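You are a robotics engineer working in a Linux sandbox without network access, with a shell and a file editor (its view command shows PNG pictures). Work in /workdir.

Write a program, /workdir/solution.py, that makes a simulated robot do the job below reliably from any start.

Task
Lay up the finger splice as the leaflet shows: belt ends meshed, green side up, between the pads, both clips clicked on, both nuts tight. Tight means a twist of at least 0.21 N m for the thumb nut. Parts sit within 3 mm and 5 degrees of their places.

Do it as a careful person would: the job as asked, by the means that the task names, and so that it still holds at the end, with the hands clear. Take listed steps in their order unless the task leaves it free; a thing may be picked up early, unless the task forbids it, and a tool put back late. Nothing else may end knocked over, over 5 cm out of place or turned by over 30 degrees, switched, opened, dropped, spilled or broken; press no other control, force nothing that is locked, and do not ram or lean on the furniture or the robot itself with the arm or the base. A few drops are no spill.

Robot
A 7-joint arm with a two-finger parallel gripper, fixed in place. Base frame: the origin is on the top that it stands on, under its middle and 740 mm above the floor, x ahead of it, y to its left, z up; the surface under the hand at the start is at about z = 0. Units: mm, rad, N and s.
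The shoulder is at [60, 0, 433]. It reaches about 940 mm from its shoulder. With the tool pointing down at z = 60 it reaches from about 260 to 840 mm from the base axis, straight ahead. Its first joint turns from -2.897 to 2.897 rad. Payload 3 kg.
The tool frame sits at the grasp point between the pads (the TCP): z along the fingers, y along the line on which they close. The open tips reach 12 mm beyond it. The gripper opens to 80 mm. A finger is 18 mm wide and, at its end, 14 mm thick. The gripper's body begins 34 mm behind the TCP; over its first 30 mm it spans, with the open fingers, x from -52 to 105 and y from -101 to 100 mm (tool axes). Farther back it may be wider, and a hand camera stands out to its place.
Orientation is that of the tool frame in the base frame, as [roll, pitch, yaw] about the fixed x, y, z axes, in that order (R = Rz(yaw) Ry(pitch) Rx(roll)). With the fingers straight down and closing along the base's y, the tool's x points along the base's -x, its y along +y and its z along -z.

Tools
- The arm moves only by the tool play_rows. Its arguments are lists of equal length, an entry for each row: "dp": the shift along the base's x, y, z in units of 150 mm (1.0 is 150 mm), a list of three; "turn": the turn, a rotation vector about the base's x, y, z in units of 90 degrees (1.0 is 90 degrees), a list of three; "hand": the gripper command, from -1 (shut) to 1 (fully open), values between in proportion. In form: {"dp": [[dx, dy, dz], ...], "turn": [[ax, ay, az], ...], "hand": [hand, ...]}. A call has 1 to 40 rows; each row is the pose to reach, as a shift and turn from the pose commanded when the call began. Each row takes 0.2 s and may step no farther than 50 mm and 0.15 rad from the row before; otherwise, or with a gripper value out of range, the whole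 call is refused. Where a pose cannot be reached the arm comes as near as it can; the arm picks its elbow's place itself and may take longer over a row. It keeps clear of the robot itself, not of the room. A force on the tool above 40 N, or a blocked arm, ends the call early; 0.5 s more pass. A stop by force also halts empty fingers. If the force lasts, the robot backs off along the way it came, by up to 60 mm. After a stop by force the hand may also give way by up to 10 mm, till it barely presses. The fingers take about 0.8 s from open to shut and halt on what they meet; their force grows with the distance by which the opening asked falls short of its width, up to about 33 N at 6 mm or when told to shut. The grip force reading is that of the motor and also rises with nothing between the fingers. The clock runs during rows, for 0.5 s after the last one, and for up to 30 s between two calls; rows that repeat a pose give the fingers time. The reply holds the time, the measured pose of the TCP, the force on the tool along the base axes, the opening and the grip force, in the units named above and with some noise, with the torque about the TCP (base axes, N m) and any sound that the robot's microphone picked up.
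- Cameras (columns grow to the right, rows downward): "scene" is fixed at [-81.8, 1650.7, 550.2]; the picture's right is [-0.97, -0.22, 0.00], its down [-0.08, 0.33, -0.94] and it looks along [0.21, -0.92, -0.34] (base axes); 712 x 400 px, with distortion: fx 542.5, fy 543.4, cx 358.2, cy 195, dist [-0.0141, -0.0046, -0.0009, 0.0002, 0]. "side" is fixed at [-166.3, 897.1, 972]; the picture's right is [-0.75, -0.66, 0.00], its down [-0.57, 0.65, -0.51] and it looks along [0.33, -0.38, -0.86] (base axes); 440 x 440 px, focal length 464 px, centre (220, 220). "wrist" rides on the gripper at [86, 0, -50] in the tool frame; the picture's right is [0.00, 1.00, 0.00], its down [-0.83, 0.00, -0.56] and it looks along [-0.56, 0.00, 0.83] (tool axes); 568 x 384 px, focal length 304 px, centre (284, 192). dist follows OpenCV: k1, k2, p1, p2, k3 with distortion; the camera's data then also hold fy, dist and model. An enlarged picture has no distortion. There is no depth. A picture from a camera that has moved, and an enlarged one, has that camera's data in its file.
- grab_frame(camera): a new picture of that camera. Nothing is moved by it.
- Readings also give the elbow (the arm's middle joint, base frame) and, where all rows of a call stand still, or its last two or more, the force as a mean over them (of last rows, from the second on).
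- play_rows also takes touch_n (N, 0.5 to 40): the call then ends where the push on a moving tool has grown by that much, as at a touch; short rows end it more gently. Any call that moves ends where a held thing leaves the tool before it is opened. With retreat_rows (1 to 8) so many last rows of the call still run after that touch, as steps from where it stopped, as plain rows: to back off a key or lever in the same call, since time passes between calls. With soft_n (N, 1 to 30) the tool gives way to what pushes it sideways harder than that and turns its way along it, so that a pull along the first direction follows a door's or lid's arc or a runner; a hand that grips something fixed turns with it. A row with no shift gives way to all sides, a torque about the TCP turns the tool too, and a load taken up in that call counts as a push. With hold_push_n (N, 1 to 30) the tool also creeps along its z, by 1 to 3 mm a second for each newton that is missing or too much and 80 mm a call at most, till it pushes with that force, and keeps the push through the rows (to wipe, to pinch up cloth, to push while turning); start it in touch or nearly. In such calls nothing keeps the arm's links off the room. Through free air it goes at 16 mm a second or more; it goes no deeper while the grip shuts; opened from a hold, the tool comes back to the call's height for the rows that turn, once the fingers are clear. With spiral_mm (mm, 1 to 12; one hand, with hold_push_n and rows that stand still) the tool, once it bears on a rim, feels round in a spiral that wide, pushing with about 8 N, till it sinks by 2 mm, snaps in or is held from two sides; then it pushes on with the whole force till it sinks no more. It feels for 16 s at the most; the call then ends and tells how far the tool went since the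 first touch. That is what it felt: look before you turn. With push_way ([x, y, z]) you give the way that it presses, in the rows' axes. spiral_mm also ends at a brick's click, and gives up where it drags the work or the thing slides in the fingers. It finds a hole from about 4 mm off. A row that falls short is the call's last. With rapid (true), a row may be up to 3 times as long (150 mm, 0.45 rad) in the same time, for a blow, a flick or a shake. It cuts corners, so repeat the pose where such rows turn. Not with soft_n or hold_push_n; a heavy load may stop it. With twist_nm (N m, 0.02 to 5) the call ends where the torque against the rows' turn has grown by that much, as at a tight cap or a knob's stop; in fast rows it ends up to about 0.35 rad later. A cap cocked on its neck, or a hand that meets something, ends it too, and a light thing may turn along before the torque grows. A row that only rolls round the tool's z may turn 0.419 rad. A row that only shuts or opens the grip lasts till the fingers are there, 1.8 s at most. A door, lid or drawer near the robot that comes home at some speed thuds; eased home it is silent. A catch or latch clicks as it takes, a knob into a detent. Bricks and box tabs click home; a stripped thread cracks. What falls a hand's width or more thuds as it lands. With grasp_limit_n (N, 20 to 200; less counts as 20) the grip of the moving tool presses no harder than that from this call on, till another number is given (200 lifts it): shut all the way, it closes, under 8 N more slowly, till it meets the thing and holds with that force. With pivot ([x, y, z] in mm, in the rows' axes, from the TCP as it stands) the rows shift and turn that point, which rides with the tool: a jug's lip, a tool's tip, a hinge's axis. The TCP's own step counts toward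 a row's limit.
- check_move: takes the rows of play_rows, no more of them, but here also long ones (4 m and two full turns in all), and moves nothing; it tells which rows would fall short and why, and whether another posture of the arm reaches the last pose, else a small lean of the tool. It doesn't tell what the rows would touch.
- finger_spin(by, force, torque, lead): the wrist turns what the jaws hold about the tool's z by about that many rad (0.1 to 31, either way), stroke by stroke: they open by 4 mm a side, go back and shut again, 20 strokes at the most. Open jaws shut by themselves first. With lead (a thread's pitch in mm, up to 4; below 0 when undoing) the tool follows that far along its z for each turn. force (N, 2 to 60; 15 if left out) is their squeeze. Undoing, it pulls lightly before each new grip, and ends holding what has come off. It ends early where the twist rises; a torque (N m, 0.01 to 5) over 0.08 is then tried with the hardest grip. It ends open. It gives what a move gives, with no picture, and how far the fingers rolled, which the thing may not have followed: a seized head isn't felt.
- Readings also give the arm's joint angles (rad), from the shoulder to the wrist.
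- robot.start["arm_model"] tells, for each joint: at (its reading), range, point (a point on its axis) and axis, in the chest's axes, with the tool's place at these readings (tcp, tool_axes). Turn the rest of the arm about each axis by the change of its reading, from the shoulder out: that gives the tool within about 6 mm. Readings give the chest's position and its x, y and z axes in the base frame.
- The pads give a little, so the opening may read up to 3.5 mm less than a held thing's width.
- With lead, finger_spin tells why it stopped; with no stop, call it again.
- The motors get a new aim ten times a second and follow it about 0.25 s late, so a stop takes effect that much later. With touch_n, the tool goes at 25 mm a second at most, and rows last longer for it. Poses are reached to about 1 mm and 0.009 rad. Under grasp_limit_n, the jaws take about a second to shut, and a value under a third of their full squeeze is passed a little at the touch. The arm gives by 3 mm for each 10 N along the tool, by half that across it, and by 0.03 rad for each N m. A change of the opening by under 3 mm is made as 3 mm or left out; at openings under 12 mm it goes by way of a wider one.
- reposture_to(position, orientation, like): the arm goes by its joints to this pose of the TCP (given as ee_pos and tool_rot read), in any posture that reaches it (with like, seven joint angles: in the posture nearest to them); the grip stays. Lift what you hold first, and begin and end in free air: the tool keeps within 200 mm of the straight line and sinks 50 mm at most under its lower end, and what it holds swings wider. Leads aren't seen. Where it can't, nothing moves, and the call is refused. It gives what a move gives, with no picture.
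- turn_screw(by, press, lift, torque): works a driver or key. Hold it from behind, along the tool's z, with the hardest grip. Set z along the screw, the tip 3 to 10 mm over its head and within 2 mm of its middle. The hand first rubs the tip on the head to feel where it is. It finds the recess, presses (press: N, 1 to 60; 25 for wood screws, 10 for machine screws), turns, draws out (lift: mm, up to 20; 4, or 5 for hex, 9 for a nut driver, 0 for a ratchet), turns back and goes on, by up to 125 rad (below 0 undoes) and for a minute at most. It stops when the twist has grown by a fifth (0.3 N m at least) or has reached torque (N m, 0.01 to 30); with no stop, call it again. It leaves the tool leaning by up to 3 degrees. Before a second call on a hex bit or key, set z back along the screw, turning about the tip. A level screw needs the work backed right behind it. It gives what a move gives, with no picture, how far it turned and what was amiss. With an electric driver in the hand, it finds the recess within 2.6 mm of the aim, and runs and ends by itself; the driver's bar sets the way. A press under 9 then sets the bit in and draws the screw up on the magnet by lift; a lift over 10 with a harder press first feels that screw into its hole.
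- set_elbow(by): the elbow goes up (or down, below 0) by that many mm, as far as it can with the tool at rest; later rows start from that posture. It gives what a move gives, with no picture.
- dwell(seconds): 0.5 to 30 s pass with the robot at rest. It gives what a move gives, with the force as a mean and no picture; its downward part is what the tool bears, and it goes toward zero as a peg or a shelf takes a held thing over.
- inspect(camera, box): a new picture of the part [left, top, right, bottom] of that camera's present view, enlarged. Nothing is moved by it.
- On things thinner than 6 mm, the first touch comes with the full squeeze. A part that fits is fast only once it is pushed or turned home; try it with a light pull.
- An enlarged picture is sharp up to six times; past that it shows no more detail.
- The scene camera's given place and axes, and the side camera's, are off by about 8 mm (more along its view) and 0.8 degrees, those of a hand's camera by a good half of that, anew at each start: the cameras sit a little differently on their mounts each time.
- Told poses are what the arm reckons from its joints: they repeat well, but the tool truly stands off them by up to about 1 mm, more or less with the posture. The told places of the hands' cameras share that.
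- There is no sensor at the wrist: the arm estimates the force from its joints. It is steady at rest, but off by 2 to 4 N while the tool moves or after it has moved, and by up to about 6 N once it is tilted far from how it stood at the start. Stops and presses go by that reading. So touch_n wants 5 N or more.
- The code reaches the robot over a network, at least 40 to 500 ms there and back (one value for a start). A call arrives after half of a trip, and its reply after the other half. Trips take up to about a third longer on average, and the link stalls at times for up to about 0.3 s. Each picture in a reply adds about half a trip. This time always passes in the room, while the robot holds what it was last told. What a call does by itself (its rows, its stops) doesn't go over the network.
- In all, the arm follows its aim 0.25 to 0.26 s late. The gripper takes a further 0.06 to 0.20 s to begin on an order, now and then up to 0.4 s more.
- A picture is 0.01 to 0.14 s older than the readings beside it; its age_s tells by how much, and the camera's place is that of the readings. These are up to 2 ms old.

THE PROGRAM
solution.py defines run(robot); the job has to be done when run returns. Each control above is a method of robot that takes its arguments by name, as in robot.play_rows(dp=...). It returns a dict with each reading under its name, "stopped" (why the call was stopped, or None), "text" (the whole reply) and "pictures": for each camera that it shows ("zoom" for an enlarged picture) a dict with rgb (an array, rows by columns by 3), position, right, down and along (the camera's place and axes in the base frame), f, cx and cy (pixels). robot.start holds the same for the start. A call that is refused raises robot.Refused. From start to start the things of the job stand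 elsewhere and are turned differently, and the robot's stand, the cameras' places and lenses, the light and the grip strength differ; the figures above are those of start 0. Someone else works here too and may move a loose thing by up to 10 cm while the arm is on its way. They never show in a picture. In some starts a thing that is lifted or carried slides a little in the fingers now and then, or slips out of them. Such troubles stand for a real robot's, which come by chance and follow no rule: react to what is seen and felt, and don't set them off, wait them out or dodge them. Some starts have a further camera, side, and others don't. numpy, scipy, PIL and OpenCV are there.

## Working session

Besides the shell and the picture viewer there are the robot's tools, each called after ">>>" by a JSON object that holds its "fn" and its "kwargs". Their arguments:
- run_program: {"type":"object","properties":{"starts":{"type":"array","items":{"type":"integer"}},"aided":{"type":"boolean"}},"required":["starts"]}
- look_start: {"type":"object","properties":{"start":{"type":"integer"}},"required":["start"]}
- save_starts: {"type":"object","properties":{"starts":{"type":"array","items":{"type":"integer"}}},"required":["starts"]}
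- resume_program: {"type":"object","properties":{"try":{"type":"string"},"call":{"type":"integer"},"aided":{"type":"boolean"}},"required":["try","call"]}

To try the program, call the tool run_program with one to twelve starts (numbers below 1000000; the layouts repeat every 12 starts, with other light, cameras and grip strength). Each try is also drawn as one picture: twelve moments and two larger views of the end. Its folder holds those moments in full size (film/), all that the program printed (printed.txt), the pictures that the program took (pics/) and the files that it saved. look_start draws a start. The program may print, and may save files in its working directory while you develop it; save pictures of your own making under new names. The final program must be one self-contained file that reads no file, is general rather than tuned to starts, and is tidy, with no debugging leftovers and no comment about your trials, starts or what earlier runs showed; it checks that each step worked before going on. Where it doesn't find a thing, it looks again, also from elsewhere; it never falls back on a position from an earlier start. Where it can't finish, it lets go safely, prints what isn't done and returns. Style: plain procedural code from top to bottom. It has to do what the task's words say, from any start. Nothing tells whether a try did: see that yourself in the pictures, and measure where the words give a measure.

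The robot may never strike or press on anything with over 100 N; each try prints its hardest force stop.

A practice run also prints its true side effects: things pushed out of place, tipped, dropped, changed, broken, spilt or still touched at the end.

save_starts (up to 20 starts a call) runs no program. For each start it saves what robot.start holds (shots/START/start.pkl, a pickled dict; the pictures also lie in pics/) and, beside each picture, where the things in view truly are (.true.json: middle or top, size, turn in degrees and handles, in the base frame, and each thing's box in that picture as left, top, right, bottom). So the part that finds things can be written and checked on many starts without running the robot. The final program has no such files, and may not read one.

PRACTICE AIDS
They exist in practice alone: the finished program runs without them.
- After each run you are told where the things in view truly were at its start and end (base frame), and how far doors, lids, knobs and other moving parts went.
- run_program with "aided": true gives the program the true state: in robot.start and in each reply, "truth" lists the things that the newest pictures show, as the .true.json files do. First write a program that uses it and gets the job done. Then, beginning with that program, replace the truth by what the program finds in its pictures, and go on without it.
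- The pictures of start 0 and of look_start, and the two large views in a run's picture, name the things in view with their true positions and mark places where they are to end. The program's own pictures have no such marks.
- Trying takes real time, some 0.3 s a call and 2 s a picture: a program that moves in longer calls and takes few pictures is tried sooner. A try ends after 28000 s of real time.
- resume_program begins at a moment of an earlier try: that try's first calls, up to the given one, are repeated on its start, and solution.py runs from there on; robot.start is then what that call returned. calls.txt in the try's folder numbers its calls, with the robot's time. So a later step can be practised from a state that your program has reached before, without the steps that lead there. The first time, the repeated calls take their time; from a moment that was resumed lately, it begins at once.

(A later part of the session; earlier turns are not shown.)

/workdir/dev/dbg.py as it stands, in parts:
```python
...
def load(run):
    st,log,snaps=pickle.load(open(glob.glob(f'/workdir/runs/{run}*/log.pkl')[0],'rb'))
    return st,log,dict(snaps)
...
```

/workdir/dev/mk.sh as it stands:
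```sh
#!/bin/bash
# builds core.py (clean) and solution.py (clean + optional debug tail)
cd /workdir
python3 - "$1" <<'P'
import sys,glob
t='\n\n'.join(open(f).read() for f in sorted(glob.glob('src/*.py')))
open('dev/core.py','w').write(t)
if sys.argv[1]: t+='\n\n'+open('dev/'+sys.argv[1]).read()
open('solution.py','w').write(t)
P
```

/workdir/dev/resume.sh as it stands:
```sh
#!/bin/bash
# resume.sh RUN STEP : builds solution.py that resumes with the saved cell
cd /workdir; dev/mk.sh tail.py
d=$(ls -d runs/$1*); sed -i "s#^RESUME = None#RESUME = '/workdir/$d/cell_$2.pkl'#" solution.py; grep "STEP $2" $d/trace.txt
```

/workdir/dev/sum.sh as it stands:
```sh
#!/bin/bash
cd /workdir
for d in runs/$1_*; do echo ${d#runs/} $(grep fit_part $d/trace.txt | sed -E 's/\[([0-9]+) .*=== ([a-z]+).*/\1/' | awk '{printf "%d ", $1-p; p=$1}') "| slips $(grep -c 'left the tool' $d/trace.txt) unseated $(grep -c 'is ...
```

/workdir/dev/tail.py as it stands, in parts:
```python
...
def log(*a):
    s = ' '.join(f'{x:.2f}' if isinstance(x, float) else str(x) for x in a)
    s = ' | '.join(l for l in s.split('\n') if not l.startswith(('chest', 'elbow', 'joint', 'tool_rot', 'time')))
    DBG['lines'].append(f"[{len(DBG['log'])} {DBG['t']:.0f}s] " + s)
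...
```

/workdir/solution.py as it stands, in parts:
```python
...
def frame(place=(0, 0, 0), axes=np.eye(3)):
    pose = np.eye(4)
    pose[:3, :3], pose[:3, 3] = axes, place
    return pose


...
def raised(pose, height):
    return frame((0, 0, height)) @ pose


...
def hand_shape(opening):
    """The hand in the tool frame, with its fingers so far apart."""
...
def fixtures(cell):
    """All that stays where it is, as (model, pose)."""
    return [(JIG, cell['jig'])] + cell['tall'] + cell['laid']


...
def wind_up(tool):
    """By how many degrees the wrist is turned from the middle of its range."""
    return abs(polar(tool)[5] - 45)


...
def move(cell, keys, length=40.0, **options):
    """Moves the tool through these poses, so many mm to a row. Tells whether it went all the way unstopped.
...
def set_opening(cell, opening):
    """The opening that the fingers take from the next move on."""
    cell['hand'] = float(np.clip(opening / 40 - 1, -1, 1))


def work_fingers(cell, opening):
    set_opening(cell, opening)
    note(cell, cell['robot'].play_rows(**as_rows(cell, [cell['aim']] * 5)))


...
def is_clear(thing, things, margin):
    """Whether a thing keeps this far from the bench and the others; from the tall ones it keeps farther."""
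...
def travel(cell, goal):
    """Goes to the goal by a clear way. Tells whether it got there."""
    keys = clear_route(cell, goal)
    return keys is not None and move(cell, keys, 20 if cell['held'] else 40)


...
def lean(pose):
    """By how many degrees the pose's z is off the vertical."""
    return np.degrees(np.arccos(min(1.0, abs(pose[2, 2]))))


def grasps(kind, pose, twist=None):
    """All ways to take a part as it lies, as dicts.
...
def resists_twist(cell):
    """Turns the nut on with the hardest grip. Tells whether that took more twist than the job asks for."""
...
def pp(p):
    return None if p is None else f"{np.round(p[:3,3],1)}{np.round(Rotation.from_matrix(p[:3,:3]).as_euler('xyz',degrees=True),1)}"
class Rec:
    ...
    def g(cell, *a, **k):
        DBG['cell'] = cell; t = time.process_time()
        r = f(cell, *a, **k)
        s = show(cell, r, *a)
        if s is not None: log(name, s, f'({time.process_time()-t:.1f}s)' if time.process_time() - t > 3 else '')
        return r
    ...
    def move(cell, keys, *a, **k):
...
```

```bash
cd /workdir; cut -c1-240 runs/043_start112/trace.txt; python3 - <<'P'
import pickle
s,L,_=pickle.load(open('runs/043_start112/log.pkl','rb'))
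for n,k,r in L: print(n,r['ee_pos'],r['grip_width'],r['grasp_force'],r['ft_torque'],r['stopped'])
P
```

```text
[1 814s] travel FAILED to [444.2  50.8 129.6][-180.    0. -135.] at [387.4 114.4 130. ][ 179.9    0.  -103.5] 
[2 818s]   ! play_rows stopped in row 16: TOUCH [-0.1, -0.5, 3.0]
play_rows [387.4, 114.4, 130.0] 52.3 0.1 [0.02, -0.13, 0.02] None
play_rows [432.0, 64.5, 82.8] 52.3 0.0 [0.01, -0.22, -0.06] stopped in row 16: the force on the tool changed by as much as was asked; the commanded pose now lies on the row's line, as far along as the tool got
play_rows [432.5, 64.3, 82.9] 0.0 28.2 [0.0, -0.1, -0.13] None
play_rows [431.8, 64.7, 83.1] 0.0 28.4 [-0.05, -0.17, -0.03] None
play_rows [431.8, 65.0, 83.2] 0.0 28.2 [-0.14, -0.1, -0.03] None
play_rows [432.0, 65.3, 83.2] 0.0 27.8 [-0.11, -0.15, -0.07] None
play_rows [432.4, 65.3, 83.2] 0.0 28.6 [-0.06, -0.19, -0.01] None
play_rows [432.7, 65.0, 83.2] 0.0 28.4 [-0.08, -0.01, -0.1] None
play_rows [432.9, 64.8, 83.2] 0.0 28.0 [-0.13, -0.1, -0.04] None
play_rows [432.6, 65.0, 83.1] 51.9 0.0 [0.05, -0.05, -0.12] None
play_rows [431.8, 63.7, 150.8] 51.9 0.1 [0.0, -0.09, -0.09] None
play_rows [376.0, 118.8, 128.7] 51.9 0.0 [0.16, -0.1, 0.05] None
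play_rows [375.9, 118.1, 68.9] 51.9 0.0 [-0.07, 0.0, -0.02] None
play_rows [376.1, 118.1, 68.9] 29.4 37.9 [0.02, 0.36, 0.09] None
play_rows [376.2, 118.3, 69.0] 29.4 38.5 [-0.07, -0.18, 0.15] None
play_rows [376.2, 118.5, 69.0] 29.4 37.8 [0.06, 0.25, 0.21] None
play_rows [376.3, 118.6, 69.0] 29.4 38.3 [-0.09, -0.41, 0.0] None
play_rows [376.4, 118.9, 68.8] 29.4 38.5 [0.12, 0.25, 0.08] None
play_rows [376.4, 118.9, 68.8] 29.4 37.9 [-0.11, -0.38, 0.04] None
play_rows [376.4, 118.9, 68.9] 29.0 37.7 [0.28, 0.43, 0.1] None
play_rows [376.4, 118.9, 68.9] 52.1 0.1 [0.07, 0.03, 0.04] None
play_rows [376.7, 118.4, 138.9] 52.1 0.0 [0.09, -0.1, 0.01] None
play_rows [375.5, 118.8, 239.6] 52.1 0.1 [-0.12, -0.01, -0.07] None
```

```bash
cd /workdir; ls -d runs/041*; ls runs/041*; cat runs/041*/printed.txt | cut -c1-200 | head -70; python3 - <<'P'
import pickle
s,L,_=pickle.load(open('runs/040_start112/log.pkl','rb'))
for i in range(273,292):
    n,k,r=L[i]; print(i+1,n,r.get('ee_pos'),r.get('grip_width'),r.get('grasp_force'),r.get('ft_torque'),r['stopped'], r.get('tool_rot'))
print(L[277][2]['text'])
print(L[282][2]['text'])
P
```

```text
runs/041_start114
calls.txt
film
film.png
pics
printed.txt
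solution.py
{'name': 'thumb nut', 'centre': [376.0, 119.0, 62.0], 'size': [30.0, 30.0, 18.0], 'yaw': 101.0, 'tilt': 0, 'foot_top_z': [53.0, 71.0]}
open 0.08 [6, 6, None, None, 1] (101.0, [376.0, 119.0, 62.0])
open 0.12 [None, None, None, None, None] (101.0, [376.0, 119.0, 62.0])
open 0.16 [None, None, 21, None, 8] (101.0, [376.0, 119.0, 62.0])
open 0.2 [None, None, None, None, None] (101.0, [376.0, 119.0, 62.0])
open 0.25 [None, None, None, None, None] (101.0, [376.0, 119.0, 62.0])
shut 0.25 [1, None, 0, 1, 1] (100.0, [376.0, 119.0, 62.0])
shut 0.3 [1, None, 2, 1, 19] (99.0, [376.0, 119.0, 62.0])
shut 0.35 [3, None, 6, 2, 3] (98.0, [376.0, 119.0, 62.0])
shut 0.4 [3, None, 4, None, 6] (97.0, [376.0, 119.0, 62.0])
shut 0.5 [None, None, None, 5, None] (96.0, [376.0, 119.0, 62.0])
shut 0.6 [None, None, None, None, None] (95.0, [376.0, 119.0, 62.0])
274 finger_spin [376.9, 119.0, 73.0] 45.6 0.0 [0.09, -0.03, -0.04] None [-3.136, 0.002, 0.593]
275 play_rows [376.9, 119.0, 73.0] 45.6 0.0 [0.09, -0.03, -0.04] None [-3.136, 0.002, 0.593]
276 play_rows [376.5, 119.7, 72.9] 45.6 0.1 [-0.02, -0.06, -0.07] None [-3.14, -0.003, -2.703]
277 play_rows [376.5, 119.1, 72.6] 45.6 0.0 [-0.01, 0.02, 0.04] None [-3.14, -0.004, -1.831]
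278 finger_spin [374.9, 118.8, 68.5] 45.8 0.0 [0.08, 0.03, -0.07] None [-3.141, 0.012, 0.583]
279 play_rows [374.9, 118.8, 68.5] 45.8 0.1 [0.07, 0.02, -0.07] None [-3.141, 0.012, 0.583]
280 play_rows [376.5, 118.9, 68.4] 45.8 0.1 [-0.01, -0.07, -0.1] None [-3.131, -0.007, -2.699]
281 play_rows [376.6, 119.5, 69.3] 45.8 0.0 [0.01, 0.06, -0.01] None [-3.134, 0.002, -1.834]
282 play_rows [376.7, 119.5, 69.3] 29.4 37.8 [-0.02, -0.15, -0.18] None [-3.134, 0.002, -1.836]
283 play_rows [376.7, 119.6, 69.3] 29.4 38.4 [0.18, 0.22, 0.06] stopped in row 2: the torque grew by the amount asked; the commanded pose is now the measured one [-3.136, 0.001, -1.852]
284 play_rows [376.9, 119.1, 69.1] 29.4 38.3 [-0.08, 0.05, 0.41] None [-3.14, 0.002, -2.487]
285 play_rows [377.0, 119.1, 69.1] 45.4 0.0 [-0.11, 0.0, 0.13] None [-3.14, 0.004, -2.489]
286 play_rows [377.1, 119.4, 69.1] 45.4 0.0 [0.02, -0.02, -0.14] None [-3.138, 0.0, -1.81]
287 play_rows [376.6, 119.5, 69.1] 29.4 38.4 [-0.01, 0.21, -0.05] None [-3.14, 0.0, -1.808]
288 play_rows [376.6, 119.3, 69.1] 29.4 38.4 [-0.22, -0.17, -0.21] stopped in row 3: the torque grew by the amount asked; the commanded pose is now the measured one [-3.141, 0.0, -1.84]
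289 play_rows [377.1, 119.3, 69.1] 29.4 37.8 [0.15, -0.07, 0.28] None [-3.14, 0.005, -2.475]
290 play_rows [376.1, 119.4, 68.9] 45.4 0.1 [0.08, 0.05, 0.13] None [-3.14, 0.004, -2.482]
291 play_rows [376.7, 119.5, 68.8] 45.4 0.0 [0.07, 0.0, -0.04] None [-3.138, 0.0, -1.797]
292 play_rows [376.7, 119.5, 68.8] 41.4 0.0 [0.08, 0.0, -0.04] None [-3.138, 0.0, -1.797]
time: 779.8
ee_pos: [374.9, 118.8, 68.5]
tool_rot: [-3.141, 0.012, 0.583]
ft_force: [0.0, 0.3, 2.4]
mean force: [0.32, 0.25, 2.35]
ft_torque: [0.08, 0.03, -0.07]
grip_width: 45.8
grasp_force: 0.0
joint angles: [0.607, 0.543, 0.012, 2.613, 1.375, -0.005, 1.799]
elbow: [252.1, 134.0, 661.0]
chest position: [0.1, 0.1, 432.9]
chest axes: [[1.0, 0.0, 0.0], [0.0, 1.0, 0.0], [0.0, 0.0, 1.0]]
fingers rolled: 19.548
strokes: 7
time: 791.6
ee_pos: [376.7, 119.6, 69.3]
tool_rot: [-3.136, 0.001, -1.852]
ft_force: [1.5, -0.9, 4.3]
ft_torque: [0.18, 0.22, 0.06]
grip_width: 29.4
grasp_force: 38.4
joint angles: [0.391, 0.515, -0.087, 2.777, -0.264, -0.159, -0.714]
elbow: [273.0, 80.1, 668.0]
joints allow a turn about the tool's z of: [4.189, -4.014]
chest position: [0.1, 0.1, 432.9]
chest axes: [[1.0, 0.0, 0.0], [0.0, 1.0, 0.0], [0.0, 0.0, 1.0]]
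stopped in row 2: the torque grew by the amount asked; the commanded pose is now the measured one
```

```bash
cd /workdir; dev/resume.sh 040_start112 8; cat >> solution.py <<'P'

def fit_part(cell, kind, seat):
    seat = frame((0, -48, 62))
    part = dict(kind='nut', pose=cell['jig'] @ seat)
    cell['loose'] = []
    cell['laid'] = cell['laid'][:7]
    set_opening(cell, 52)
    move(cell, [raised(cell['aim'], 60)])
    gs = sorted([g for g in grasps('nut', part['pose']) if g['final'] and lean(g['tool']) < 1 and is_clear((hand_shape(52), g['tool']), fixtures(cell), 0.3)], key=lambda g: g['cost'] + wind_up(g['tool']) / 100)
    tool = gs[0]['tool']
    print(travel(cell, raised(tool, 80)), pp(tool))
    print(move(cell, [tool], 6, touch_n=10), pp(cell['tool']))
    work_fingers(cell, 0); print('opening', cell['opening'])
    print([resists_twist(cell) for _ in range(3)])
    move(cell, [raised(cell['aim'], 70)], 12)
    cell['wanted'] = ['nut']
P
```

```text
[246 589s] STEP 8 nut
```

>>> {"fn": "resume_program", "kwargs": {"try": "040_start112", "call": 295}}

```text
start 112: the program ran to its end; ended at 852 s after 21 calls; force stops 0; side effects: none; picture: runs/044_start112/film.png
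truly, at the start (base frame, mm): fingered belt end middle [585.0, 331.0, 17.0], turned -146.0 degrees; silicone pad middle [256.0, -143.0, 5.0], turned -110.0 degrees; fingered belt end middle [626.0, 269.0, 17.0], turned -146.0 degrees; silicone pad middle [137.0, -175.0, 5.0], turned -143.0 degrees; pressure plate middle [445.0, -78.0, 6.0], turned -75.0 degrees; hold-down clip middle [623.0, 47.0, 9.0], turned -34.0 degrees; thumb nut middle [334.0, -225.0, 9.0], turned -170.0 degrees; hold-down clip middle [820.0, 270.0, 9.0], turned 16.0 degrees; thumb nut middle [186.0, -212.0, 9.0], turned 158.0 degrees; belt rest middle [613.0, 305.0, 7.0], turned -146.0 degrees
truly, at the end (base frame, mm): fingered belt end middle [364.0, 38.0, 28.0], turned 45.0 degrees; fingered belt end middle [457.0, 132.0, 28.0], turned -135.0 degrees; silicone pad middle [410.0, 85.0, 36.0], turned -134.0 degrees; pressure plate middle [410.0, 85.0, 47.0], turned 45.0 degrees; hold-down clip middle [496.0, 171.0, 46.0], turned 45.0 degrees; thumb nut middle [444.0, 51.0, 62.0], turned -151.0 degrees; hold-down clip middle [324.0, -1.0, 46.0], turned 45.0 degrees; thumb nut middle [376.0, 119.0, 62.0], turned -152.0 degrees; leaflet middle [745.0, -93.0, 133.0], turned -138.0 degrees; belt rest middle [613.0, 305.0, 7.0], turned -146.0 degrees
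True [444.2  50.8  69.6][-180.    0. -135.]
True [444.9  50.4  69.9][-179.9   -0.1 -135. ]
opening 29.2
[True, True, True]
The splice is laid up.
```

```bash
cd /workdir; dev/mk.sh tail.py; grep -n "^QUICK\|^DROPS\|^RESUME" solution.py
```

```text
1652:QUICK = False
1658:DROPS = False
1680:RESUME = None
```

>>> {"fn": "run_program", "kwargs": {"starts": [124,125,126,127,128,129,130,131,132,133,134,135]}}

```text
start 124: the program ran to its end; ended at 937 s after 334 calls; force stops 0; side effects: none; picture: runs/045_start124/film.png
truly, at the start (base frame, mm): fingered belt end middle [585.0, 331.0, 17.0], turned -146.0 degrees; silicone pad middle [256.0, -143.0, 5.0], turned -110.0 degrees; fingered belt end middle [626.0, 269.0, 17.0], turned -146.0 degrees; silicone pad middle [137.0, -175.0, 5.0], turned -143.0 degrees; pressure plate middle [445.0, -78.0, 6.0], turned -75.0 degrees; hold-down clip middle [623.0, 47.0, 9.0], turned -34.0 degrees; thumb nut middle [334.0, -225.0, 9.0], turned -170.0 degrees; hold-down clip middle [820.0, 270.0, 9.0], turned 16.0 degrees; thumb nut middle [186.0, -212.0, 9.0], turned 158.0 degrees; belt rest middle [613.0, 305.0, 7.0], turned -146.0 degrees; leaflet middle [745.0, -93.0, 133.0], turned -138.0 degrees
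truly, at the end (base frame, mm): fingered belt end middle [364.0, 38.0, 28.0], turned 45.0 degrees; silicone pad middle [410.0, 85.0, 21.0], turned -135.0 degrees; fingered belt end middle [457.0, 132.0, 28.0], turned -135.0 degrees; silicone pad middle [410.0, 85.0, 36.0], turned -136.0 degrees; pressure plate middle [410.0, 85.0, 47.0], turned 45.0 degrees; hold-down clip middle [496.0, 171.0, 46.0], turned 45.0 degrees; thumb nut middle [444.0, 51.0, 62.0], turned -143.0 degrees; hold-down clip middle [324.0, -1.0, 46.0], turned 45.0 degrees; thumb nut middle [376.0, 119.0, 62.0], turned -150.0 degrees; belt rest middle [613.0, 306.0, 7.0], turned -146.0 degrees
The splice is laid up.

start 125: the program ran to its end; ended at 930 s after 348 calls; force stops 0; side effects: none; picture: runs/045_start125/film.png
truly, at the start (base frame, mm): fingered belt end middle [608.0, 409.0, 17.0], turned -108.0 degrees; silicone pad middle [193.0, 31.0, 5.0], turned -14.0 degrees; fingered belt end middle [679.0, 386.0, 17.0], turned -108.0 degrees; silicone pad middle [225.0, -55.0, 5.0], turned -113.0 degrees; pressure plate middle [540.0, -26.0, 6.0], turned 155.0 degrees; hold-down clip middle [775.0, 190.0, 9.0], turned 50.0 degrees; thumb nut middle [311.0, -67.0, 9.0], turned -105.0 degrees; hold-down clip middle [818.0, 344.0, 9.0], turned -46.0 degrees; thumb nut middle [243.0, -138.0, 9.0], turned -168.0 degrees
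truly, at the end (base frame, mm): fingered belt end middle [528.0, 202.0, 28.0], turned -135.0 degrees; silicone pad middle [481.0, 156.0, 21.0], turned -135.0 degrees; fingered belt end middle [434.0, 109.0, 28.0], turned 45.0 degrees; silicone pad middle [481.0, 155.0, 36.0], turned -135.0 degrees; pressure plate middle [481.0, 156.0, 47.0], turned -135.0 degrees; hold-down clip middle [567.0, 242.0, 46.0], turned 45.0 degrees; thumb nut middle [515.0, 122.0, 62.0], turned -179.0 degrees; hold-down clip middle [395.0, 69.0, 46.0], turned 45.0 degrees; thumb nut middle [447.0, 189.0, 62.0], turned -122.0 degrees; belt rest middle [647.0, 405.0, 7.0], turned -108.0 degrees; leaflet middle [757.0, -61.0, 133.0], turned -134.0 degrees
The splice is laid up.

start 126: the program ran to its end; ended at 793 s after 281 calls; force stops 0; side effects: none; picture: runs/045_start126/film.png
truly, at the start (base frame, mm): fingered belt end middle [598.0, 355.0, 17.0], turned -154.0 degrees; silicone pad middle [191.0, 23.0, 5.0], turned -119.0 degrees; fingered belt end middle [630.0, 288.0, 17.0], turned -154.0 degrees; silicone pad middle [143.0, -133.0, 5.0], turned 68.0 degrees; pressure plate middle [464.0, -50.0, 6.0], turned 30.0 degrees; hold-down clip middle [576.0, 98.0, 14.0], turned -158.0 degrees; thumb nut middle [244.0, -213.0, 9.0], turned -133.0 degrees; hold-down clip middle [680.0, 125.0, 9.0], turned 108.0 degrees; thumb nut middle [98.0, -221.0, 9.0], turned 137.0 degrees; belt rest middle [622.0, 325.0, 7.0], turned -154.0 degrees
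truly, at the end (base frame, mm): fingered belt end middle [364.0, 39.0, 28.0], turned 45.0 degrees; silicone pad middle [411.0, 85.0, 21.0], turned 45.0 degrees; fingered belt end middle [457.0, 132.0, 28.0], turned -135.0 degrees; silicone pad middle [411.0, 85.0, 36.0], turned -135.0 degrees; pressure plate middle [411.0, 85.0, 47.0], turned 45.0 degrees; hold-down clip middle [496.0, 171.0, 46.0], turned -135.0 degrees; thumb nut middle [444.0, 51.0, 62.0], turned -142.0 degrees; hold-down clip middle [324.0, -1.0, 46.0], turned 45.0 degrees; thumb nut middle [376.0, 119.0, 62.0], turned -170.0 degrees; belt rest middle [622.0, 325.0, 7.0], turned -154.0 degrees; leaflet middle [612.0, -234.0, 133.0], turned -135.0 degrees
The splice is laid up.

start 127: the program ran to its end; ended at 922 s after 321 calls; force stops 0; side effects: none; picture: runs/045_start127/film.png
truly, at the start (base frame, mm): fingered belt end middle [131.0, 784.0, 17.0], turned -109.0 degrees; silicone pad middle [78.0, 310.0, 5.0], turned -125.0 degrees; fingered belt end middle [201.0, 760.0, 17.0], turned -109.0 degrees; silicone pad middle [192.0, 77.0, 5.0], turned -101.0 degrees; pressure plate middle [372.0, 382.0, 6.0], turned -131.0 degrees; hold-down clip middle [369.0, 687.0, 14.0], turned -95.0 degrees; thumb nut middle [290.0, 155.0, 9.0], turned -4.0 degrees; hold-down clip middle [432.0, 738.0, 9.0], turned -81.0 degrees; thumb nut middle [414.0, 133.0, 9.0], turned -124.0 degrees; leaflet middle [567.0, 419.0, 133.0], turned -87.0 degrees
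truly, at the end (base frame, mm): fingered belt end middle [230.0, 384.0, 28.0], turned 90.0 degrees; silicone pad middle [229.0, 450.0, 21.0], turned -90.0 degrees; fingered belt end middle [230.0, 517.0, 28.0], turned -90.0 degrees; silicone pad middle [229.0, 450.0, 36.0], turned -90.0 degrees; pressure plate middle [230.0, 451.0, 47.0], turned -90.0 degrees; hold-down clip middle [230.0, 572.0, 46.0], turned -90.0 degrees; thumb nut middle [278.0, 450.0, 62.0], turned 63.0 degrees; hold-down clip middle [230.0, 328.0, 46.0], turned 90.0 degrees; thumb nut middle [182.0, 450.0, 62.0], turned -27.0 degrees; leaflet middle [567.0, 419.0, 133.0], turned -87.0 degrees; belt rest middle [168.0, 781.0, 7.0], turned -109.0 degrees
The splice is laid up.

start 128: the program ran to its end; ended at 835 s after 284 calls; force stops 1, the hardest at 40 N; side effects: none; picture: runs/045_start128/film.png
truly, at the start (base frame, mm): fingered belt end middle [590.0, 573.0, 17.0], turned -111.0 degrees; silicone pad middle [268.0, 228.0, 5.0], turned -96.0 degrees; fingered belt end middle [659.0, 547.0, 17.0], turned -111.0 degrees; silicone pad middle [186.0, 142.0, 5.0], turned -155.0 degrees; pressure plate middle [508.0, 109.0, 6.0], turned -106.0 degrees; hold-down clip middle [633.0, 301.0, 14.0], turned -136.0 degrees; thumb nut middle [375.0, -5.0, 9.0], turned -123.0 degrees; hold-down clip middle [715.0, 413.0, 9.0], turned -94.0 degrees; thumb nut middle [281.0, 13.0, 9.0], turned -167.0 degrees; leaflet middle [785.0, 97.0, 133.0], turned -133.0 degrees
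truly, at the end (base frame, mm): fingered belt end middle [528.0, 344.0, 28.0], turned -135.0 degrees; silicone pad middle [481.0, 297.0, 21.0], turned 45.0 degrees; fingered belt end middle [434.0, 251.0, 28.0], turned 45.0 degrees; silicone pad middle [481.0, 297.0, 36.0], turned -135.0 degrees; pressure plate middle [481.0, 297.0, 47.0], turned -135.0 degrees; hold-down clip middle [567.0, 383.0, 46.0], turned -135.0 degrees; thumb nut middle [515.0, 263.0, 62.0], turned 166.0 degrees; hold-down clip middle [395.0, 211.0, 46.0], turned 45.0 degrees; thumb nut middle [447.0, 331.0, 62.0], turned -120.0 degrees; belt rest middle [628.0, 568.0, 7.0], turned -111.0 degrees; leaflet middle [785.0, 97.0, 133.0], turned -133.0 degrees
The splice is laid up.

start 129: the program ran to its end; ended at 846 s after 286 calls; force stops 1, the hardest at 40 N; side effects: none; picture: runs/045_start129/film.png
truly, at the start (base frame, mm): fingered belt end middle [757.0, -105.0, 17.0], turned -146.0 degrees; silicone pad middle [230.0, -246.0, 5.0], turned -151.0 degrees; fingered belt end middle [799.0, -166.0, 17.0], turned -146.0 degrees; silicone pad middle [144.0, -150.0, 5.0], turned -54.0 degrees; pressure plate middle [374.0, -372.0, 6.0], turned -110.0 degrees; hold-down clip middle [687.0, -305.0, 14.0], turned -158.0 degrees; thumb nut middle [152.0, -337.0, 9.0], turned -151.0 degrees; hold-down clip middle [714.0, -389.0, 9.0], turned 61.0 degrees; thumb nut middle [119.0, -271.0, 9.0], turned -162.0 degrees; belt rest middle [785.0, -130.0, 7.0], turned -146.0 degrees
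truly, at the end (base frame, mm): fingered belt end middle [517.0, -230.0, 28.0], turned 180.0 degrees; silicone pad middle [450.0, -230.0, 21.0], turned 0.0 degrees; fingered belt end middle [384.0, -230.0, 28.0], turned 0.0 degrees; silicone pad middle [451.0, -230.0, 36.0], turned 0.0 degrees; pressure plate middle [450.0, -230.0, 47.0], turned 0.0 degrees; hold-down clip middle [572.0, -230.0, 46.0], turned 180.0 degrees; thumb nut middle [450.0, -278.0, 62.0], turned -169.0 degrees; hold-down clip middle [328.0, -230.0, 46.0], turned 0.0 degrees; thumb nut middle [450.0, -182.0, 62.0], turned -142.0 degrees; leaflet middle [428.0, -561.0, 133.0], turned 175.0 degrees; belt rest middle [786.0, -131.0, 7.0], turned -145.0 degrees
The splice is laid up.

start 130: the program ran to its end; ended at 1068 s after 381 calls; force stops 0; side effects: none; picture: runs/045_start130/film.png
truly, at the start (base frame, mm): fingered belt end middle [591.0, 470.0, 17.0], turned -124.0 degrees; silicone pad middle [319.0, 153.0, 5.0], turned -168.0 degrees; fingered belt end middle [652.0, 429.0, 17.0], turned -124.0 degrees; silicone pad middle [211.0, 109.0, 5.0], turned -139.0 degrees; pressure plate middle [521.0, -31.0, 6.0], turned 115.0 degrees; hold-down clip middle [766.0, 171.0, 9.0], turned -77.0 degrees; thumb nut middle [354.0, -172.0, 9.0], turned -146.0 degrees; hold-down clip middle [840.0, 309.0, 9.0], turned 50.0 degrees; thumb nut middle [239.0, -109.0, 9.0], turned -149.0 degrees; leaflet middle [747.0, -69.0, 133.0], turned -132.0 degrees
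truly, at the end (base frame, mm): fingered belt end middle [434.0, 108.0, 28.0], turned 45.0 degrees; silicone pad middle [481.0, 156.0, 21.0], turned -135.0 degrees; fingered belt end middle [528.0, 202.0, 28.0], turned -135.0 degrees; silicone pad middle [481.0, 156.0, 36.0], turned 45.0 degrees; pressure plate middle [481.0, 156.0, 47.0], turned -135.0 degrees; hold-down clip middle [567.0, 242.0, 46.0], turned 45.0 degrees; thumb nut middle [515.0, 122.0, 62.0], turned -124.0 degrees; hold-down clip middle [395.0, 69.0, 46.0], turned 45.0 degrees; thumb nut middle [447.0, 190.0, 62.0], turned -123.0 degrees; leaflet middle [747.0, -69.0, 133.0], turned -132.0 degrees; belt rest middle [627.0, 457.0, 7.0], turned -124.0 degrees
The splice is laid up.

start 131: the program ran to its end; ended at 978 s after 314 calls; force stops 0; side effects: none; picture: runs/045_start131/film.png
truly, at the start (base frame, mm): fingered belt end middle [758.0, -187.0, 17.0], turned 177.0 degrees; silicone pad middle [219.0, -228.0, 5.0], turned 107.0 degrees; fingered belt end middle [754.0, -261.0, 17.0], turned 177.0 degrees; silicone pad middle [64.0, -331.0, 5.0], turned 171.0 degrees; pressure plate middle [271.0, -24.0, 6.0], turned -109.0 degrees; hold-down clip middle [674.0, -435.0, 14.0], turned 167.0 degrees; thumb nut middle [233.0, -297.0, 9.0], turned 177.0 degrees; hold-down clip middle [767.0, -414.0, 9.0], turned 30.0 degrees; thumb nut middle [5.0, -230.0, 9.0], turned -7.0 degrees; leaflet middle [378.0, -494.0, 133.0], turned -170.0 degrees; belt rest middle [765.0, -225.0, 7.0], turned 177.0 degrees
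truly, at the end (base frame, mm): fingered belt end middle [384.0, -230.0, 28.0], turned 0.0 degrees; silicone pad middle [450.0, -230.0, 21.0], turned 180.0 degrees; fingered belt end middle [517.0, -230.0, 28.0], turned 180.0 degrees; silicone pad middle [450.0, -230.0, 36.0], turned 0.0 degrees; pressure plate middle [450.0, -230.0, 47.0], turned 0.0 degrees; hold-down clip middle [572.0, -230.0, 46.0], turned 0.0 degrees; thumb nut middle [450.0, -278.0, 62.0], turned 158.0 degrees; hold-down clip middle [328.0, -230.0, 46.0], turned 0.0 degrees; thumb nut middle [450.0, -182.0, 62.0], turned -47.0 degrees; leaflet middle [378.0, -494.0, 133.0], turned -170.0 degrees; belt rest middle [765.0, -225.0, 7.0], turned 177.0 degrees
The splice is laid up.

start 132: the program ran to its end; ended at 804 s after 244 calls; force stops 0; side effects: none; picture: runs/045_start132/film.png
truly, at the start (base frame, mm): fingered belt end middle [119.0, 717.0, 17.0], turned -51.0 degrees; silicone pad middle [131.0, 269.0, 5.0], turned -39.0 degrees; fingered belt end middle [176.0, 763.0, 17.0], turned -51.0 degrees; silicone pad middle [242.0, 49.0, 5.0], turned 158.0 degrees; pressure plate middle [376.0, -34.0, 6.0], turned 65.0 degrees; hold-down clip middle [363.0, 694.0, 14.0], turned -77.0 degrees; thumb nut middle [379.0, 233.0, 9.0], turned -58.0 degrees; hold-down clip middle [348.0, 619.0, 14.0], turned -118.0 degrees; thumb nut middle [274.0, 154.0, 9.0], turned -57.0 degrees; leaflet middle [567.0, 428.0, 133.0], turned -101.0 degrees
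truly, at the end (base frame, mm): fingered belt end middle [230.0, 516.0, 28.0], turned -90.0 degrees; silicone pad middle [230.0, 450.0, 21.0], turned -90.0 degrees; fingered belt end middle [230.0, 384.0, 28.0], turned 90.0 degrees; silicone pad middle [229.0, 450.0, 36.0], turned -90.0 degrees; pressure plate middle [230.0, 451.0, 47.0], turned -90.0 degrees; hold-down clip middle [230.0, 328.0, 46.0], turned -90.0 degrees; thumb nut middle [278.0, 450.0, 62.0], turned 39.0 degrees; hold-down clip middle [230.0, 572.0, 46.0], turned -90.0 degrees; thumb nut middle [182.0, 450.0, 62.0], turned 38.0 degrees; belt rest middle [142.0, 747.0, 7.0], turned -51.0 degrees; leaflet middle [567.0, 428.0, 133.0], turned -101.0 degrees
The splice is laid up.

start 133: the program ran to its end; ended at 997 s after 380 calls; force stops 0; side effects: none; picture: runs/045_start133/film.png
truly, at the start (base frame, mm): fingered belt end middle [616.0, 545.0, 17.0], turned -102.0 degrees; silicone pad middle [287.0, 198.0, 5.0], turned -92.0 degrees; fingered belt end middle [688.0, 529.0, 17.0], turned -102.0 degrees; silicone pad middle [319.0, 9.0, 5.0], turned -107.0 degrees; pressure plate middle [568.0, 98.0, 6.0], turned 14.0 degrees; hold-down clip middle [726.0, 391.0, 9.0], turned 33.0 degrees; thumb nut middle [459.0, -42.0, 9.0], turned -121.0 degrees; hold-down clip middle [726.0, 276.0, 9.0], turned -24.0 degrees; thumb nut middle [415.0, -87.0, 9.0], turned -151.0 degrees; leaflet middle [739.0, -7.0, 133.0], turned -136.0 degrees; roll of belting middle [311.0, -424.0, 20.0], turned 45.0 degrees
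truly, at the end (base frame, mm): fingered belt end middle [528.0, 273.0, 28.0], turned -135.0 degrees; silicone pad middle [481.0, 227.0, 21.0], turned -135.0 degrees; fingered belt end middle [435.0, 180.0, 28.0], turned 45.0 degrees; silicone pad middle [481.0, 227.0, 36.0], turned 45.0 degrees; pressure plate middle [481.0, 226.0, 47.0], turned 45.0 degrees; hold-down clip middle [395.0, 140.0, 46.0], turned 45.0 degrees; thumb nut middle [515.0, 192.0, 62.0], turned -69.0 degrees; hold-down clip middle [567.0, 313.0, 46.0], turned 45.0 degrees; thumb nut middle [447.0, 260.0, 62.0], turned -90.0 degrees; leaflet middle [739.0, -7.0, 133.0], turned -136.0 degrees
The splice is laid up.

start 134: the program ran to its end; ended at 956 s after 314 calls; force stops 0; side effects: none; picture: runs/045_start134/film.png
truly, at the start (base frame, mm): fingered belt end middle [559.0, 470.0, 17.0], turned -121.0 degrees; silicone pad middle [239.0, 20.0, 5.0], turned -132.0 degrees; fingered belt end middle [622.0, 432.0, 17.0], turned -121.0 degrees; silicone pad middle [277.0, -66.0, 5.0], turned -153.0 degrees; pressure plate middle [258.0, -286.0, 6.0], turned -25.0 degrees; hold-down clip middle [709.0, 267.0, 9.0], turned -134.0 degrees; thumb nut middle [320.0, -137.0, 9.0], turned 162.0 degrees; hold-down clip middle [834.0, 274.0, 14.0], turned -135.0 degrees; thumb nut middle [229.0, -123.0, 9.0], turned -108.0 degrees; leaflet middle [641.0, -87.0, 133.0], turned -146.0 degrees
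truly, at the end (base frame, mm): fingered belt end middle [434.0, 108.0, 28.0], turned 45.0 degrees; silicone pad middle [481.0, 156.0, 21.0], turned 45.0 degrees; fingered belt end middle [528.0, 202.0, 28.0], turned -135.0 degrees; silicone pad middle [481.0, 156.0, 36.0], turned 45.0 degrees; pressure plate middle [482.0, 155.0, 47.0], turned -135.0 degrees; hold-down clip middle [567.0, 242.0, 46.0], turned 45.0 degrees; thumb nut middle [515.0, 122.0, 62.0], turned -114.0 degrees; hold-down clip middle [395.0, 69.0, 46.0], turned -135.0 degrees; thumb nut middle [447.0, 189.0, 62.0], turned -73.0 degrees; leaflet middle [641.0, -87.0, 133.0], turned -146.0 degrees; belt rest middle [596.0, 458.0, 7.0], turned -121.0 degrees
The splice is laid up.

start 135: the program ran to its end; ended at 932 s after 350 calls; force stops 0; side effects: none; picture: runs/045_start135/film.png
truly, at the start (base frame, mm): fingered belt end middle [680.0, 431.0, 17.0], turned -141.0 degrees; silicone pad middle [243.0, 128.0, 5.0], turned -162.0 degrees; fingered belt end middle [727.0, 374.0, 17.0], turned -141.0 degrees; silicone pad middle [187.0, -52.0, 5.0], turned -128.0 degrees; pressure plate middle [435.0, -66.0, 6.0], turned 161.0 degrees; hold-down clip middle [681.0, 221.0, 9.0], turned 45.0 degrees; thumb nut middle [353.0, -21.0, 9.0], turned -142.0 degrees; hold-down clip middle [807.0, 302.0, 9.0], turned -80.0 degrees; thumb nut middle [308.0, -50.0, 9.0], turned -165.0 degrees; belt rest middle [711.0, 408.0, 7.0], turned -141.0 degrees
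truly, at the end (base frame, mm): fingered belt end middle [434.0, 109.0, 28.0], turned 45.0 degrees; silicone pad middle [481.0, 156.0, 21.0], turned 45.0 degrees; fingered belt end middle [528.0, 203.0, 28.0], turned -135.0 degrees; silicone pad middle [481.0, 156.0, 36.0], turned 45.0 degrees; pressure plate middle [481.0, 156.0, 47.0], turned -135.0 degrees; hold-down clip middle [567.0, 242.0, 46.0], turned 45.0 degrees; thumb nut middle [515.0, 122.0, 62.0], turned -175.0 degrees; hold-down clip middle [395.0, 69.0, 46.0], turned 45.0 degrees; thumb nut middle [447.0, 190.0, 62.0], turned -112.0 degrees; leaflet middle [668.0, -120.0, 133.0], turned -140.0 degrees; belt rest middle [710.0, 409.0, 7.0], turned -141.0 degrees
The splice is laid up.
```

```bash
cd /workdir; dev/sum.sh 045; for s in 128 129; do echo == $s; grep -n -B8 -A10 'passed its limit' runs/045_start$s/trace.txt | cut -c1-250; done
```

```text
045_start124 55 17 18 46 63 21 17 35 61 | slips 0 unseated 0 nograsp 0 lost 0 failed 0 force 0 refused 0 gripF 2 holdF 0
045_start125 67 17 20 49 76 18 17 34 49 | slips 1 unseated 0 nograsp 0 lost 0 failed 0 force 0 refused 0 gripF 0 holdF 0
045_start126 56 17 18 21 30 34 17 35 52 | slips 0 unseated 0 nograsp 0 lost 0 failed 0 force 0 refused 0 gripF 0 holdF 0
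045_start127 70 17 20 22 56 35 17 39 44 | slips 0 unseated 0 nograsp 0 lost 0 failed 0 force 0 refused 0 gripF 1 holdF 0
045_start128 45 23 18 20 32 31 19 35 60 | slips 0 unseated 0 nograsp 0 lost 0 failed 0 force 1 refused 0 gripF 0 holdF 0
045_start129 50 23 24 32 31 31 17 42 35 | slips 0 unseated 0 nograsp 0 lost 0 failed 0 force 1 refused 0 gripF 1 holdF 0
045_start130 42 19 18 94 72 31 17 38 49 | slips 1 unseated 0 nograsp 0 lost 0 failed 0 force 0 refused 0 gripF 1 holdF 0
045_start131 44 17 18 23 47 18 19 38 89 | slips 1 unseated 0 nograsp 0 lost 0 failed 0 force 0 refused 0 gripF 0 holdF 0
045_start132 45 17 18 20 18 32 22 36 35 | slips 0 unseated 0 nograsp 0 lost 0 failed 0 force 0 refused 0 gripF 0 holdF 0
045_start133 54 66 42 49 48 24 17 35 44 | slips 3 unseated 1 nograsp 0 lost 0 failed 0 force 0 refused 0 gripF 0 holdF 0
045_start134 43 17 32 49 34 18 26 36 58 | slips 0 unseated 0 nograsp 0 lost 0 failed 0 force 0 refused 0 gripF 0 holdF 0
045_start135 59 19 26 59 54 31 17 35 49 | slips 1 unseated 0 nograsp 0 lost 0 failed 0 force 0 refused 0 gripF 0 holdF 0
== 128
107-[245 584s] check_hold True [-1.3  0.2  7.9][-179.8   -0.   179.9] sup 0.88 
108-[249 588s] check_hold True [-1.3  0.2  7.9][-179.8   -0.   179.9] sup 0.85 
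109-[250 591s]   ! play_rows stopped in row 8: TOUCH [1.0, -0.9, 0.9]
110-[250 591s] lower nut 8.1 [0.19 0.48 8.14 0.07 0.22 0.03] 
111-[251 657s]   ! finger_spin fingers rolled: 18.85 / strokes: 7 [1.1, -0.6, -0.3]
112-[255 732s]   ! finger_spin fingers rolled: 18.85 / strokes: 7 [1.2, 0.1, -0.7]
113-[259 758s]   ! finger_spin fingers rolled: 1.03 / strokes: 2 / stopped: the twist at the wrist rose to the torque asked for [1.7, -1.0, -0.4]
114-[266 772s] resists_twist False 
115:[267 805s]   ! finger_spin stopped: the force on the tool passed its limit at 40 N (the readings are from after the stop); the commanded pose is now the measured one / fingers rolled: 5.533 / strokes: 4 [1.2, -1.2, 1.6]
116-[271 812s]   ! play_rows stopped in row 2: the torque grew by the amount asked; the commanded pose is now the measured one [1.4, 0.0, 2.4]
117-[274 818s] resists_twist True 
118-[276 822s]   ! play_rows stopped in row 4: the torque grew by the amount asked; the commanded pose is now the measured one [1.3, 0.1, -1.4]
119-[279 828s] resists_twist True 
120-[283 833s] is_seated True 
121-[283 833s] fit_part =========== nut done (3.5s)
== 129
111-[251 650s] choose_grasp nut polar [277.84 -77.51  16.48  -0.01  -0.01  67.78] w 29.5 open 52 cost 1.2 final True 
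112-[253 654s] look_again True [ 120.  -271.2    9. ][-0.   0.  -9.7] 
113-[256 661s] grip True opening 29.3 held [-0.3 -0.1  7.7][ 180.    -0.2 -179.7] 
114-[258 663s] check_hold True [-0.8 -0.1  7.7][ 180.    -0.2 -179.7] sup 0.85 
115-[262 671s] check_hold True [-2.1 -0.   8.6][ 179.9   -0.3 -179.7] sup 0.87 
116-[263 674s]   ! play_rows stopped in row 9: TOUCH [5.5, 1.9, 0.5]
117-[263 674s] lower nut 6.8 [0.95 0.54 6.79 0.04 0.16 0.17] 
118-[264 737s]   ! finger_spin fingers rolled: 19.373 / strokes: 7 [1.4, 1.3, 0.6]
119:[268 809s]   ! finger_spin stopped: the force on the tool passed its limit at 40 N (the readings are from after the stop); the commanded pose is now the measured one / fingers rolled: 18.518 / strokes: 7 [1.8, -0.6, 0.1]
120-[273 822s]   ! play_rows stopped in row 8: the torque grew by the amount asked; the commanded pose is now the measured one [0.9, 0.7, -0.1]
121-[276 828s] resists_twist True 
122-[278 831s]   ! play_rows stopped in row 3: the torque grew by the amount asked; the commanded pose is now the measured one [1.1, -1.2, 1.3]
123-[281 838s] resists_twist True 
124-[285 843s] is_seated True 
125-[285 843s] fit_part =========== nut done 
```

```bash
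cd /workdir; python3 - <<'P'
import pickle
for run,a,b in (('045_start128',249,272),('045_start129',262,275)):
    s,L,_=pickle.load(open(f'runs/{run}/log.pkl','rb'))
    print(run)
    for i in range(a,b):
        n,k,r=L[i]; print(i+1,n,k.get('by',''),r.get('ee_pos'),r.get('grip_width'),r.get('ft_force'),r.get('ft_torque'),r.get('tool_rot'),r.get('joint angles'),(r['stopped'] or '')[:30])
P
grep -h finger_spin runs/04[05]_*/trace.txt | sed -E 's/^\[[0-9 s]+\] +//; s/[-0-9.]+/N/g' | sort | uniq -c
```

```text
045_start128
250 play_rows  [446.7, 330.0, 77.4] 29.2 [1.0, -0.9, 0.9] [-0.08, 0.26, 0.1] [-3.136, 0.0, -1.833] [0.515, 0.641, 0.136, 2.271, -0.356, 0.248, -0.339] stopped in row 8: the force on
251 finger_spin 25 [447.1, 330.7, 73.9] 45.6 [1.1, -0.6, -0.3] [-0.09, 0.18, -0.03] [-3.133, 0.01, 1.293] [1.138, 0.695, -0.333, 2.224, 0.696, 0.339, 2.054] 
252 play_rows  [447.1, 330.7, 73.9] 45.6 [1.0, -0.6, -0.2] [-0.09, 0.18, -0.04] [-3.133, 0.01, 1.293] [1.138, 0.695, -0.333, 2.224, 0.696, 0.339, 2.054] 
253 play_rows  [446.6, 330.2, 74.2] 45.6 [1.0, -0.6, 0.1] [-0.11, 0.16, -0.09] [-3.14, -0.002, -2.189] [0.651, 0.641, 0.04, 2.276, -0.112, 0.229, -0.162] 
254 play_rows  [447.3, 330.3, 74.3] 45.6 [1.5, -0.8, 0.8] [-0.19, 0.26, 0.0] [-3.138, -0.003, -1.829] [0.581, 0.646, 0.087, 2.269, -0.248, 0.237, -0.419] 
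255 finger_spin 25 [447.2, 331.4, 70.2] 45.6 [1.2, 0.1, -0.7] [-0.01, 0.21, 0.01] [-3.136, -0.004, 1.298] [1.131, 0.703, -0.321, 2.222, 0.735, 0.319, 2.018] 
256 play_rows  [447.2, 331.4, 70.2] 45.6 [1.2, 0.0, -0.7] [0.0, 0.21, 0.01] [-3.136, -0.004, 1.298] [1.131, 0.703, -0.321, 2.222, 0.735, 0.319, 2.018] 
257 play_rows  [446.9, 330.6, 70.5] 45.6 [1.4, 0.5, 0.7] [-0.24, 0.29, 0.01] [-3.136, 0.004, -2.199] [0.625, 0.653, 0.056, 2.272, -0.176, 0.216, -0.099] 
258 play_rows  [446.6, 330.2, 70.1] 45.6 [0.9, -0.3, 0.2] [-0.03, 0.19, 0.02] [3.14, 0.003, -1.834] [0.538, 0.66, 0.119, 2.265, -0.311, 0.229, -0.374] 
259 finger_spin 8.208455415403947 [446.8, 329.2, 70.0] 45.6 [1.7, -1.0, -0.4] [0.04, 0.27, 0.03] [-3.141, 0.014, -1.826] [0.522, 0.66, 0.127, 2.271, -0.332, 0.213, -0.37] the twist at the wrist rose to
260 play_rows  [446.8, 329.2, 70.0] 45.6 [1.7, -0.9, -0.5] [0.02, 0.26, 0.02] [-3.141, 0.014, -1.826] [0.522, 0.66, 0.127, 2.271, -0.332, 0.213, -0.37] 
261 play_rows  [446.7, 329.5, 69.9] 45.6 [1.5, 0.4, 0.1] [-0.09, 0.22, 0.02] [-3.135, 0.004, -1.835] [0.541, 0.66, 0.113, 2.267, -0.333, 0.222, -0.353] 
262 play_rows  [446.8, 329.4, 69.9] 29.2 [0.0, -2.4, 1.9] [0.07, 0.46, 0.16] [-3.138, -0.005, -1.833] [0.539, 0.66, 0.115, 2.262, -0.332, 0.236, -0.354] 
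263 play_rows  [446.6, 330.5, 69.9] 28.9 [-1.6, 1.3, 0.4] [0.09, 0.16, 0.12] [-3.141, 0.0, -2.256] [0.614, 0.654, 0.065, 2.269, -0.175, 0.222, -0.049] 
264 play_rows  [446.0, 330.2, 69.9] 28.9 [-3.2, 2.6, 0.5] [0.22, 0.42, 0.28] [3.141, 0.002, -2.522] [0.67, 0.651, 0.026, 2.274, -0.077, 0.213, 0.145] 
265 play_rows  [446.0, 330.3, 69.8] 44.9 [2.9, 0.3, -0.3] [-0.09, 0.47, -0.03] [3.141, 0.003, -2.526] [0.67, 0.651, 0.024, 2.276, -0.075, 0.213, 0.148] 
266 play_rows  [446.7, 329.7, 69.8] 44.9 [0.9, -0.5, 1.1] [-0.13, 0.19, -0.02] [-3.135, 0.0, -1.839] [0.541, 0.66, 0.113, 2.264, -0.339, 0.229, -0.34] 
267 finger_spin 7.178455415403946 [447.2, 330.6, 72.6] 29.2 [1.2, -1.2, 1.6] [-0.01, 0.3, -0.05] [3.142, 0.0, -1.492] [0.422, 0.668, 0.208, 2.25, -0.504, 0.267, -0.574] the force on the tool passed i
268 play_rows  [447.2, 330.6, 72.6] 45.2 [2.3, -0.4, 0.3] [-0.04, 0.23, -0.16] [3.142, 0.0, -1.492] [0.422, 0.668, 0.208, 2.25, -0.504, 0.267, -0.574] 
269 play_rows  [446.5, 330.3, 68.9] 45.2 [2.0, -0.3, 0.2] [-0.16, 0.25, 0.01] [-3.138, 0.0, -1.834] [0.501, 0.667, 0.143, 2.257, -0.396, 0.237, -0.305] 
270 play_rows  [446.8, 330.2, 69.0] 28.9 [4.4, -0.7, 0.6] [-0.17, 0.09, -0.07] [3.141, 0.0, -1.834] [0.497, 0.668, 0.148, 2.257, -0.394, 0.239, -0.309] 
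271 play_rows  [446.7, 330.2, 68.9] 29.2 [1.4, 0.0, 2.4] [-0.12, 0.52, -0.06] [-3.14, -0.002, -1.862] [0.506, 0.667, 0.141, 2.257, -0.387, 0.241, -0.286] stopped in row 2: the torque g
272 play_rows  [446.5, 330.6, 68.8] 29.2 [1.0, 1.1, 0.4] [0.07, 0.29, 0.21] [3.14, 0.001, -2.494] [0.625, 0.658, 0.056, 2.269, -0.155, 0.216, 0.175] 
045_start129
263 play_rows  [449.7, -182.0, 77.2] 29.3 [5.5, 1.9, 0.5] [-0.06, 0.19, 0.03] [3.138, 0.003, -2.607] [-0.417, 0.539, -0.003, 2.531, 0.086, 0.073, -1.04] stopped in row 9: the force on
264 finger_spin 25 [450.6, -181.4, 73.3] 45.2 [1.4, 1.3, 0.6] [-0.16, 0.02, -0.07] [3.129, 0.004, -0.002] [0.199, 0.649, -0.428, 2.419, 1.119, 0.271, 1.888] 
265 play_rows  [450.6, -181.4, 73.3] 45.2 [1.6, 1.3, 0.7] [-0.17, 0.04, -0.07] [3.129, 0.004, -0.002] [0.199, 0.649, -0.428, 2.419, 1.119, 0.271, 1.888] 
266 play_rows  [450.4, -181.5, 73.8] 45.2 [1.9, 2.6, 0.4] [-0.39, 0.18, 0.03] [-3.131, 0.0, 2.943] [-0.356, 0.553, -0.038, 2.524, 0.168, 0.063, -0.358] 
267 play_rows  [450.3, -182.0, 73.3] 45.2 [0.4, -0.1, 0.0] [-0.01, 0.0, -0.07] [3.14, -0.002, -2.607] [-0.49, 0.555, 0.019, 2.522, -0.168, 0.068, -0.841] 
268 finger_spin 19.76287826952841 [450.4, -181.7, 70.2] 29.6 [1.8, -0.6, 0.1] [0.12, -0.02, 0.05] [3.141, -0.005, 0.737] [0.023, 0.616, -0.279, 2.435, 0.997, 0.195, 1.21] the force on the tool passed i
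269 play_rows  [450.4, -181.7, 70.2] 44.5 [0.8, -0.2, 0.0] [0.13, 0.06, 0.0] [3.141, -0.005, 0.737] [0.021, 0.616, -0.278, 2.435, 0.997, 0.195, 1.21] 
270 play_rows  [450.3, -181.6, 70.2] 44.5 [0.7, 1.3, 0.6] [-0.15, -0.02, -0.01] [3.14, -0.002, -2.609] [-0.482, 0.564, 0.016, 2.519, -0.145, 0.063, -0.857] 
271 play_rows  [449.0, -182.0, 70.2] 44.5 [1.3, 1.8, 0.0] [-0.16, 0.08, -0.02] [3.14, -0.002, -2.613] [-0.483, 0.564, 0.016, 2.522, -0.143, 0.061, -0.855] 
272 play_rows  [449.2, -182.5, 70.3] 29.6 [0.1, 1.8, 1.3] [-0.35, -0.1, 0.02] [3.136, 0.007, -2.613] [-0.504, 0.564, 0.031, 2.522, -0.143, 0.056, -0.864] 
273 play_rows  [448.9, -182.0, 70.2] 29.3 [0.9, 0.7, -0.1] [-0.03, 0.03, -0.08] [3.14, 0.004, -2.915] [-0.452, 0.564, 0.009, 2.525, -0.01, 0.051, -0.66] stopped in row 8: the torque g
274 play_rows  [449.4, -181.5, 70.1] 29.6 [1.3, 1.8, -0.5] [-0.45, 0.11, -0.01] [3.136, 0.005, 2.995] [-0.407, 0.564, -0.002, 2.524, 0.157, 0.049, -0.417] 
275 play_rows  [449.4, -181.5, 70.1] 44.8 [0.4, 1.5, -0.8] [-0.17, 0.09, -0.06] [3.135, 0.005, 2.993] [-0.408, 0.565, 0.0, 2.524, 0.157, 0.051, -0.417] 
     15 ! finger_spin fingers rolled: N / strokes: N / stopped: the twist at the wrist rose to the torque asked for [N, N, N]
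    104 ! finger_spin fingers rolled: N / strokes: N [N, N, N]
      2 ! finger_spin hardest press of base, trunk or arm so far: N N / fingers rolled: N / strokes: N [N, N, N]
      2 ! finger_spin stopped: the force on the tool passed its limit at N N (the readings are from after the stop); the commanded pose is now the measured one / fingers rolled: N / strokes: N [N, N, N]
```

```bash
cd /workdir; grep -l 'hardest press' runs/*/trace.txt; for f in $(grep -l 'hardest press' runs/0[345]*/trace.txt); do echo $f; grep 'hardest press' $f | sed -E 's/^(\[[0-9 s]+\]) +! ([a-z_]+) .*(hardest press[^/[]*).*/\1 \2 \3/' | awk '{k=$(NF-1); if(k!=p)print; p=k}' ; done
```

```text
runs/045_start131/trace.txt
runs/045_start131/trace.txt
[250 708s] play_rows hardest press of base, trunk or arm so far: 38 N 
```

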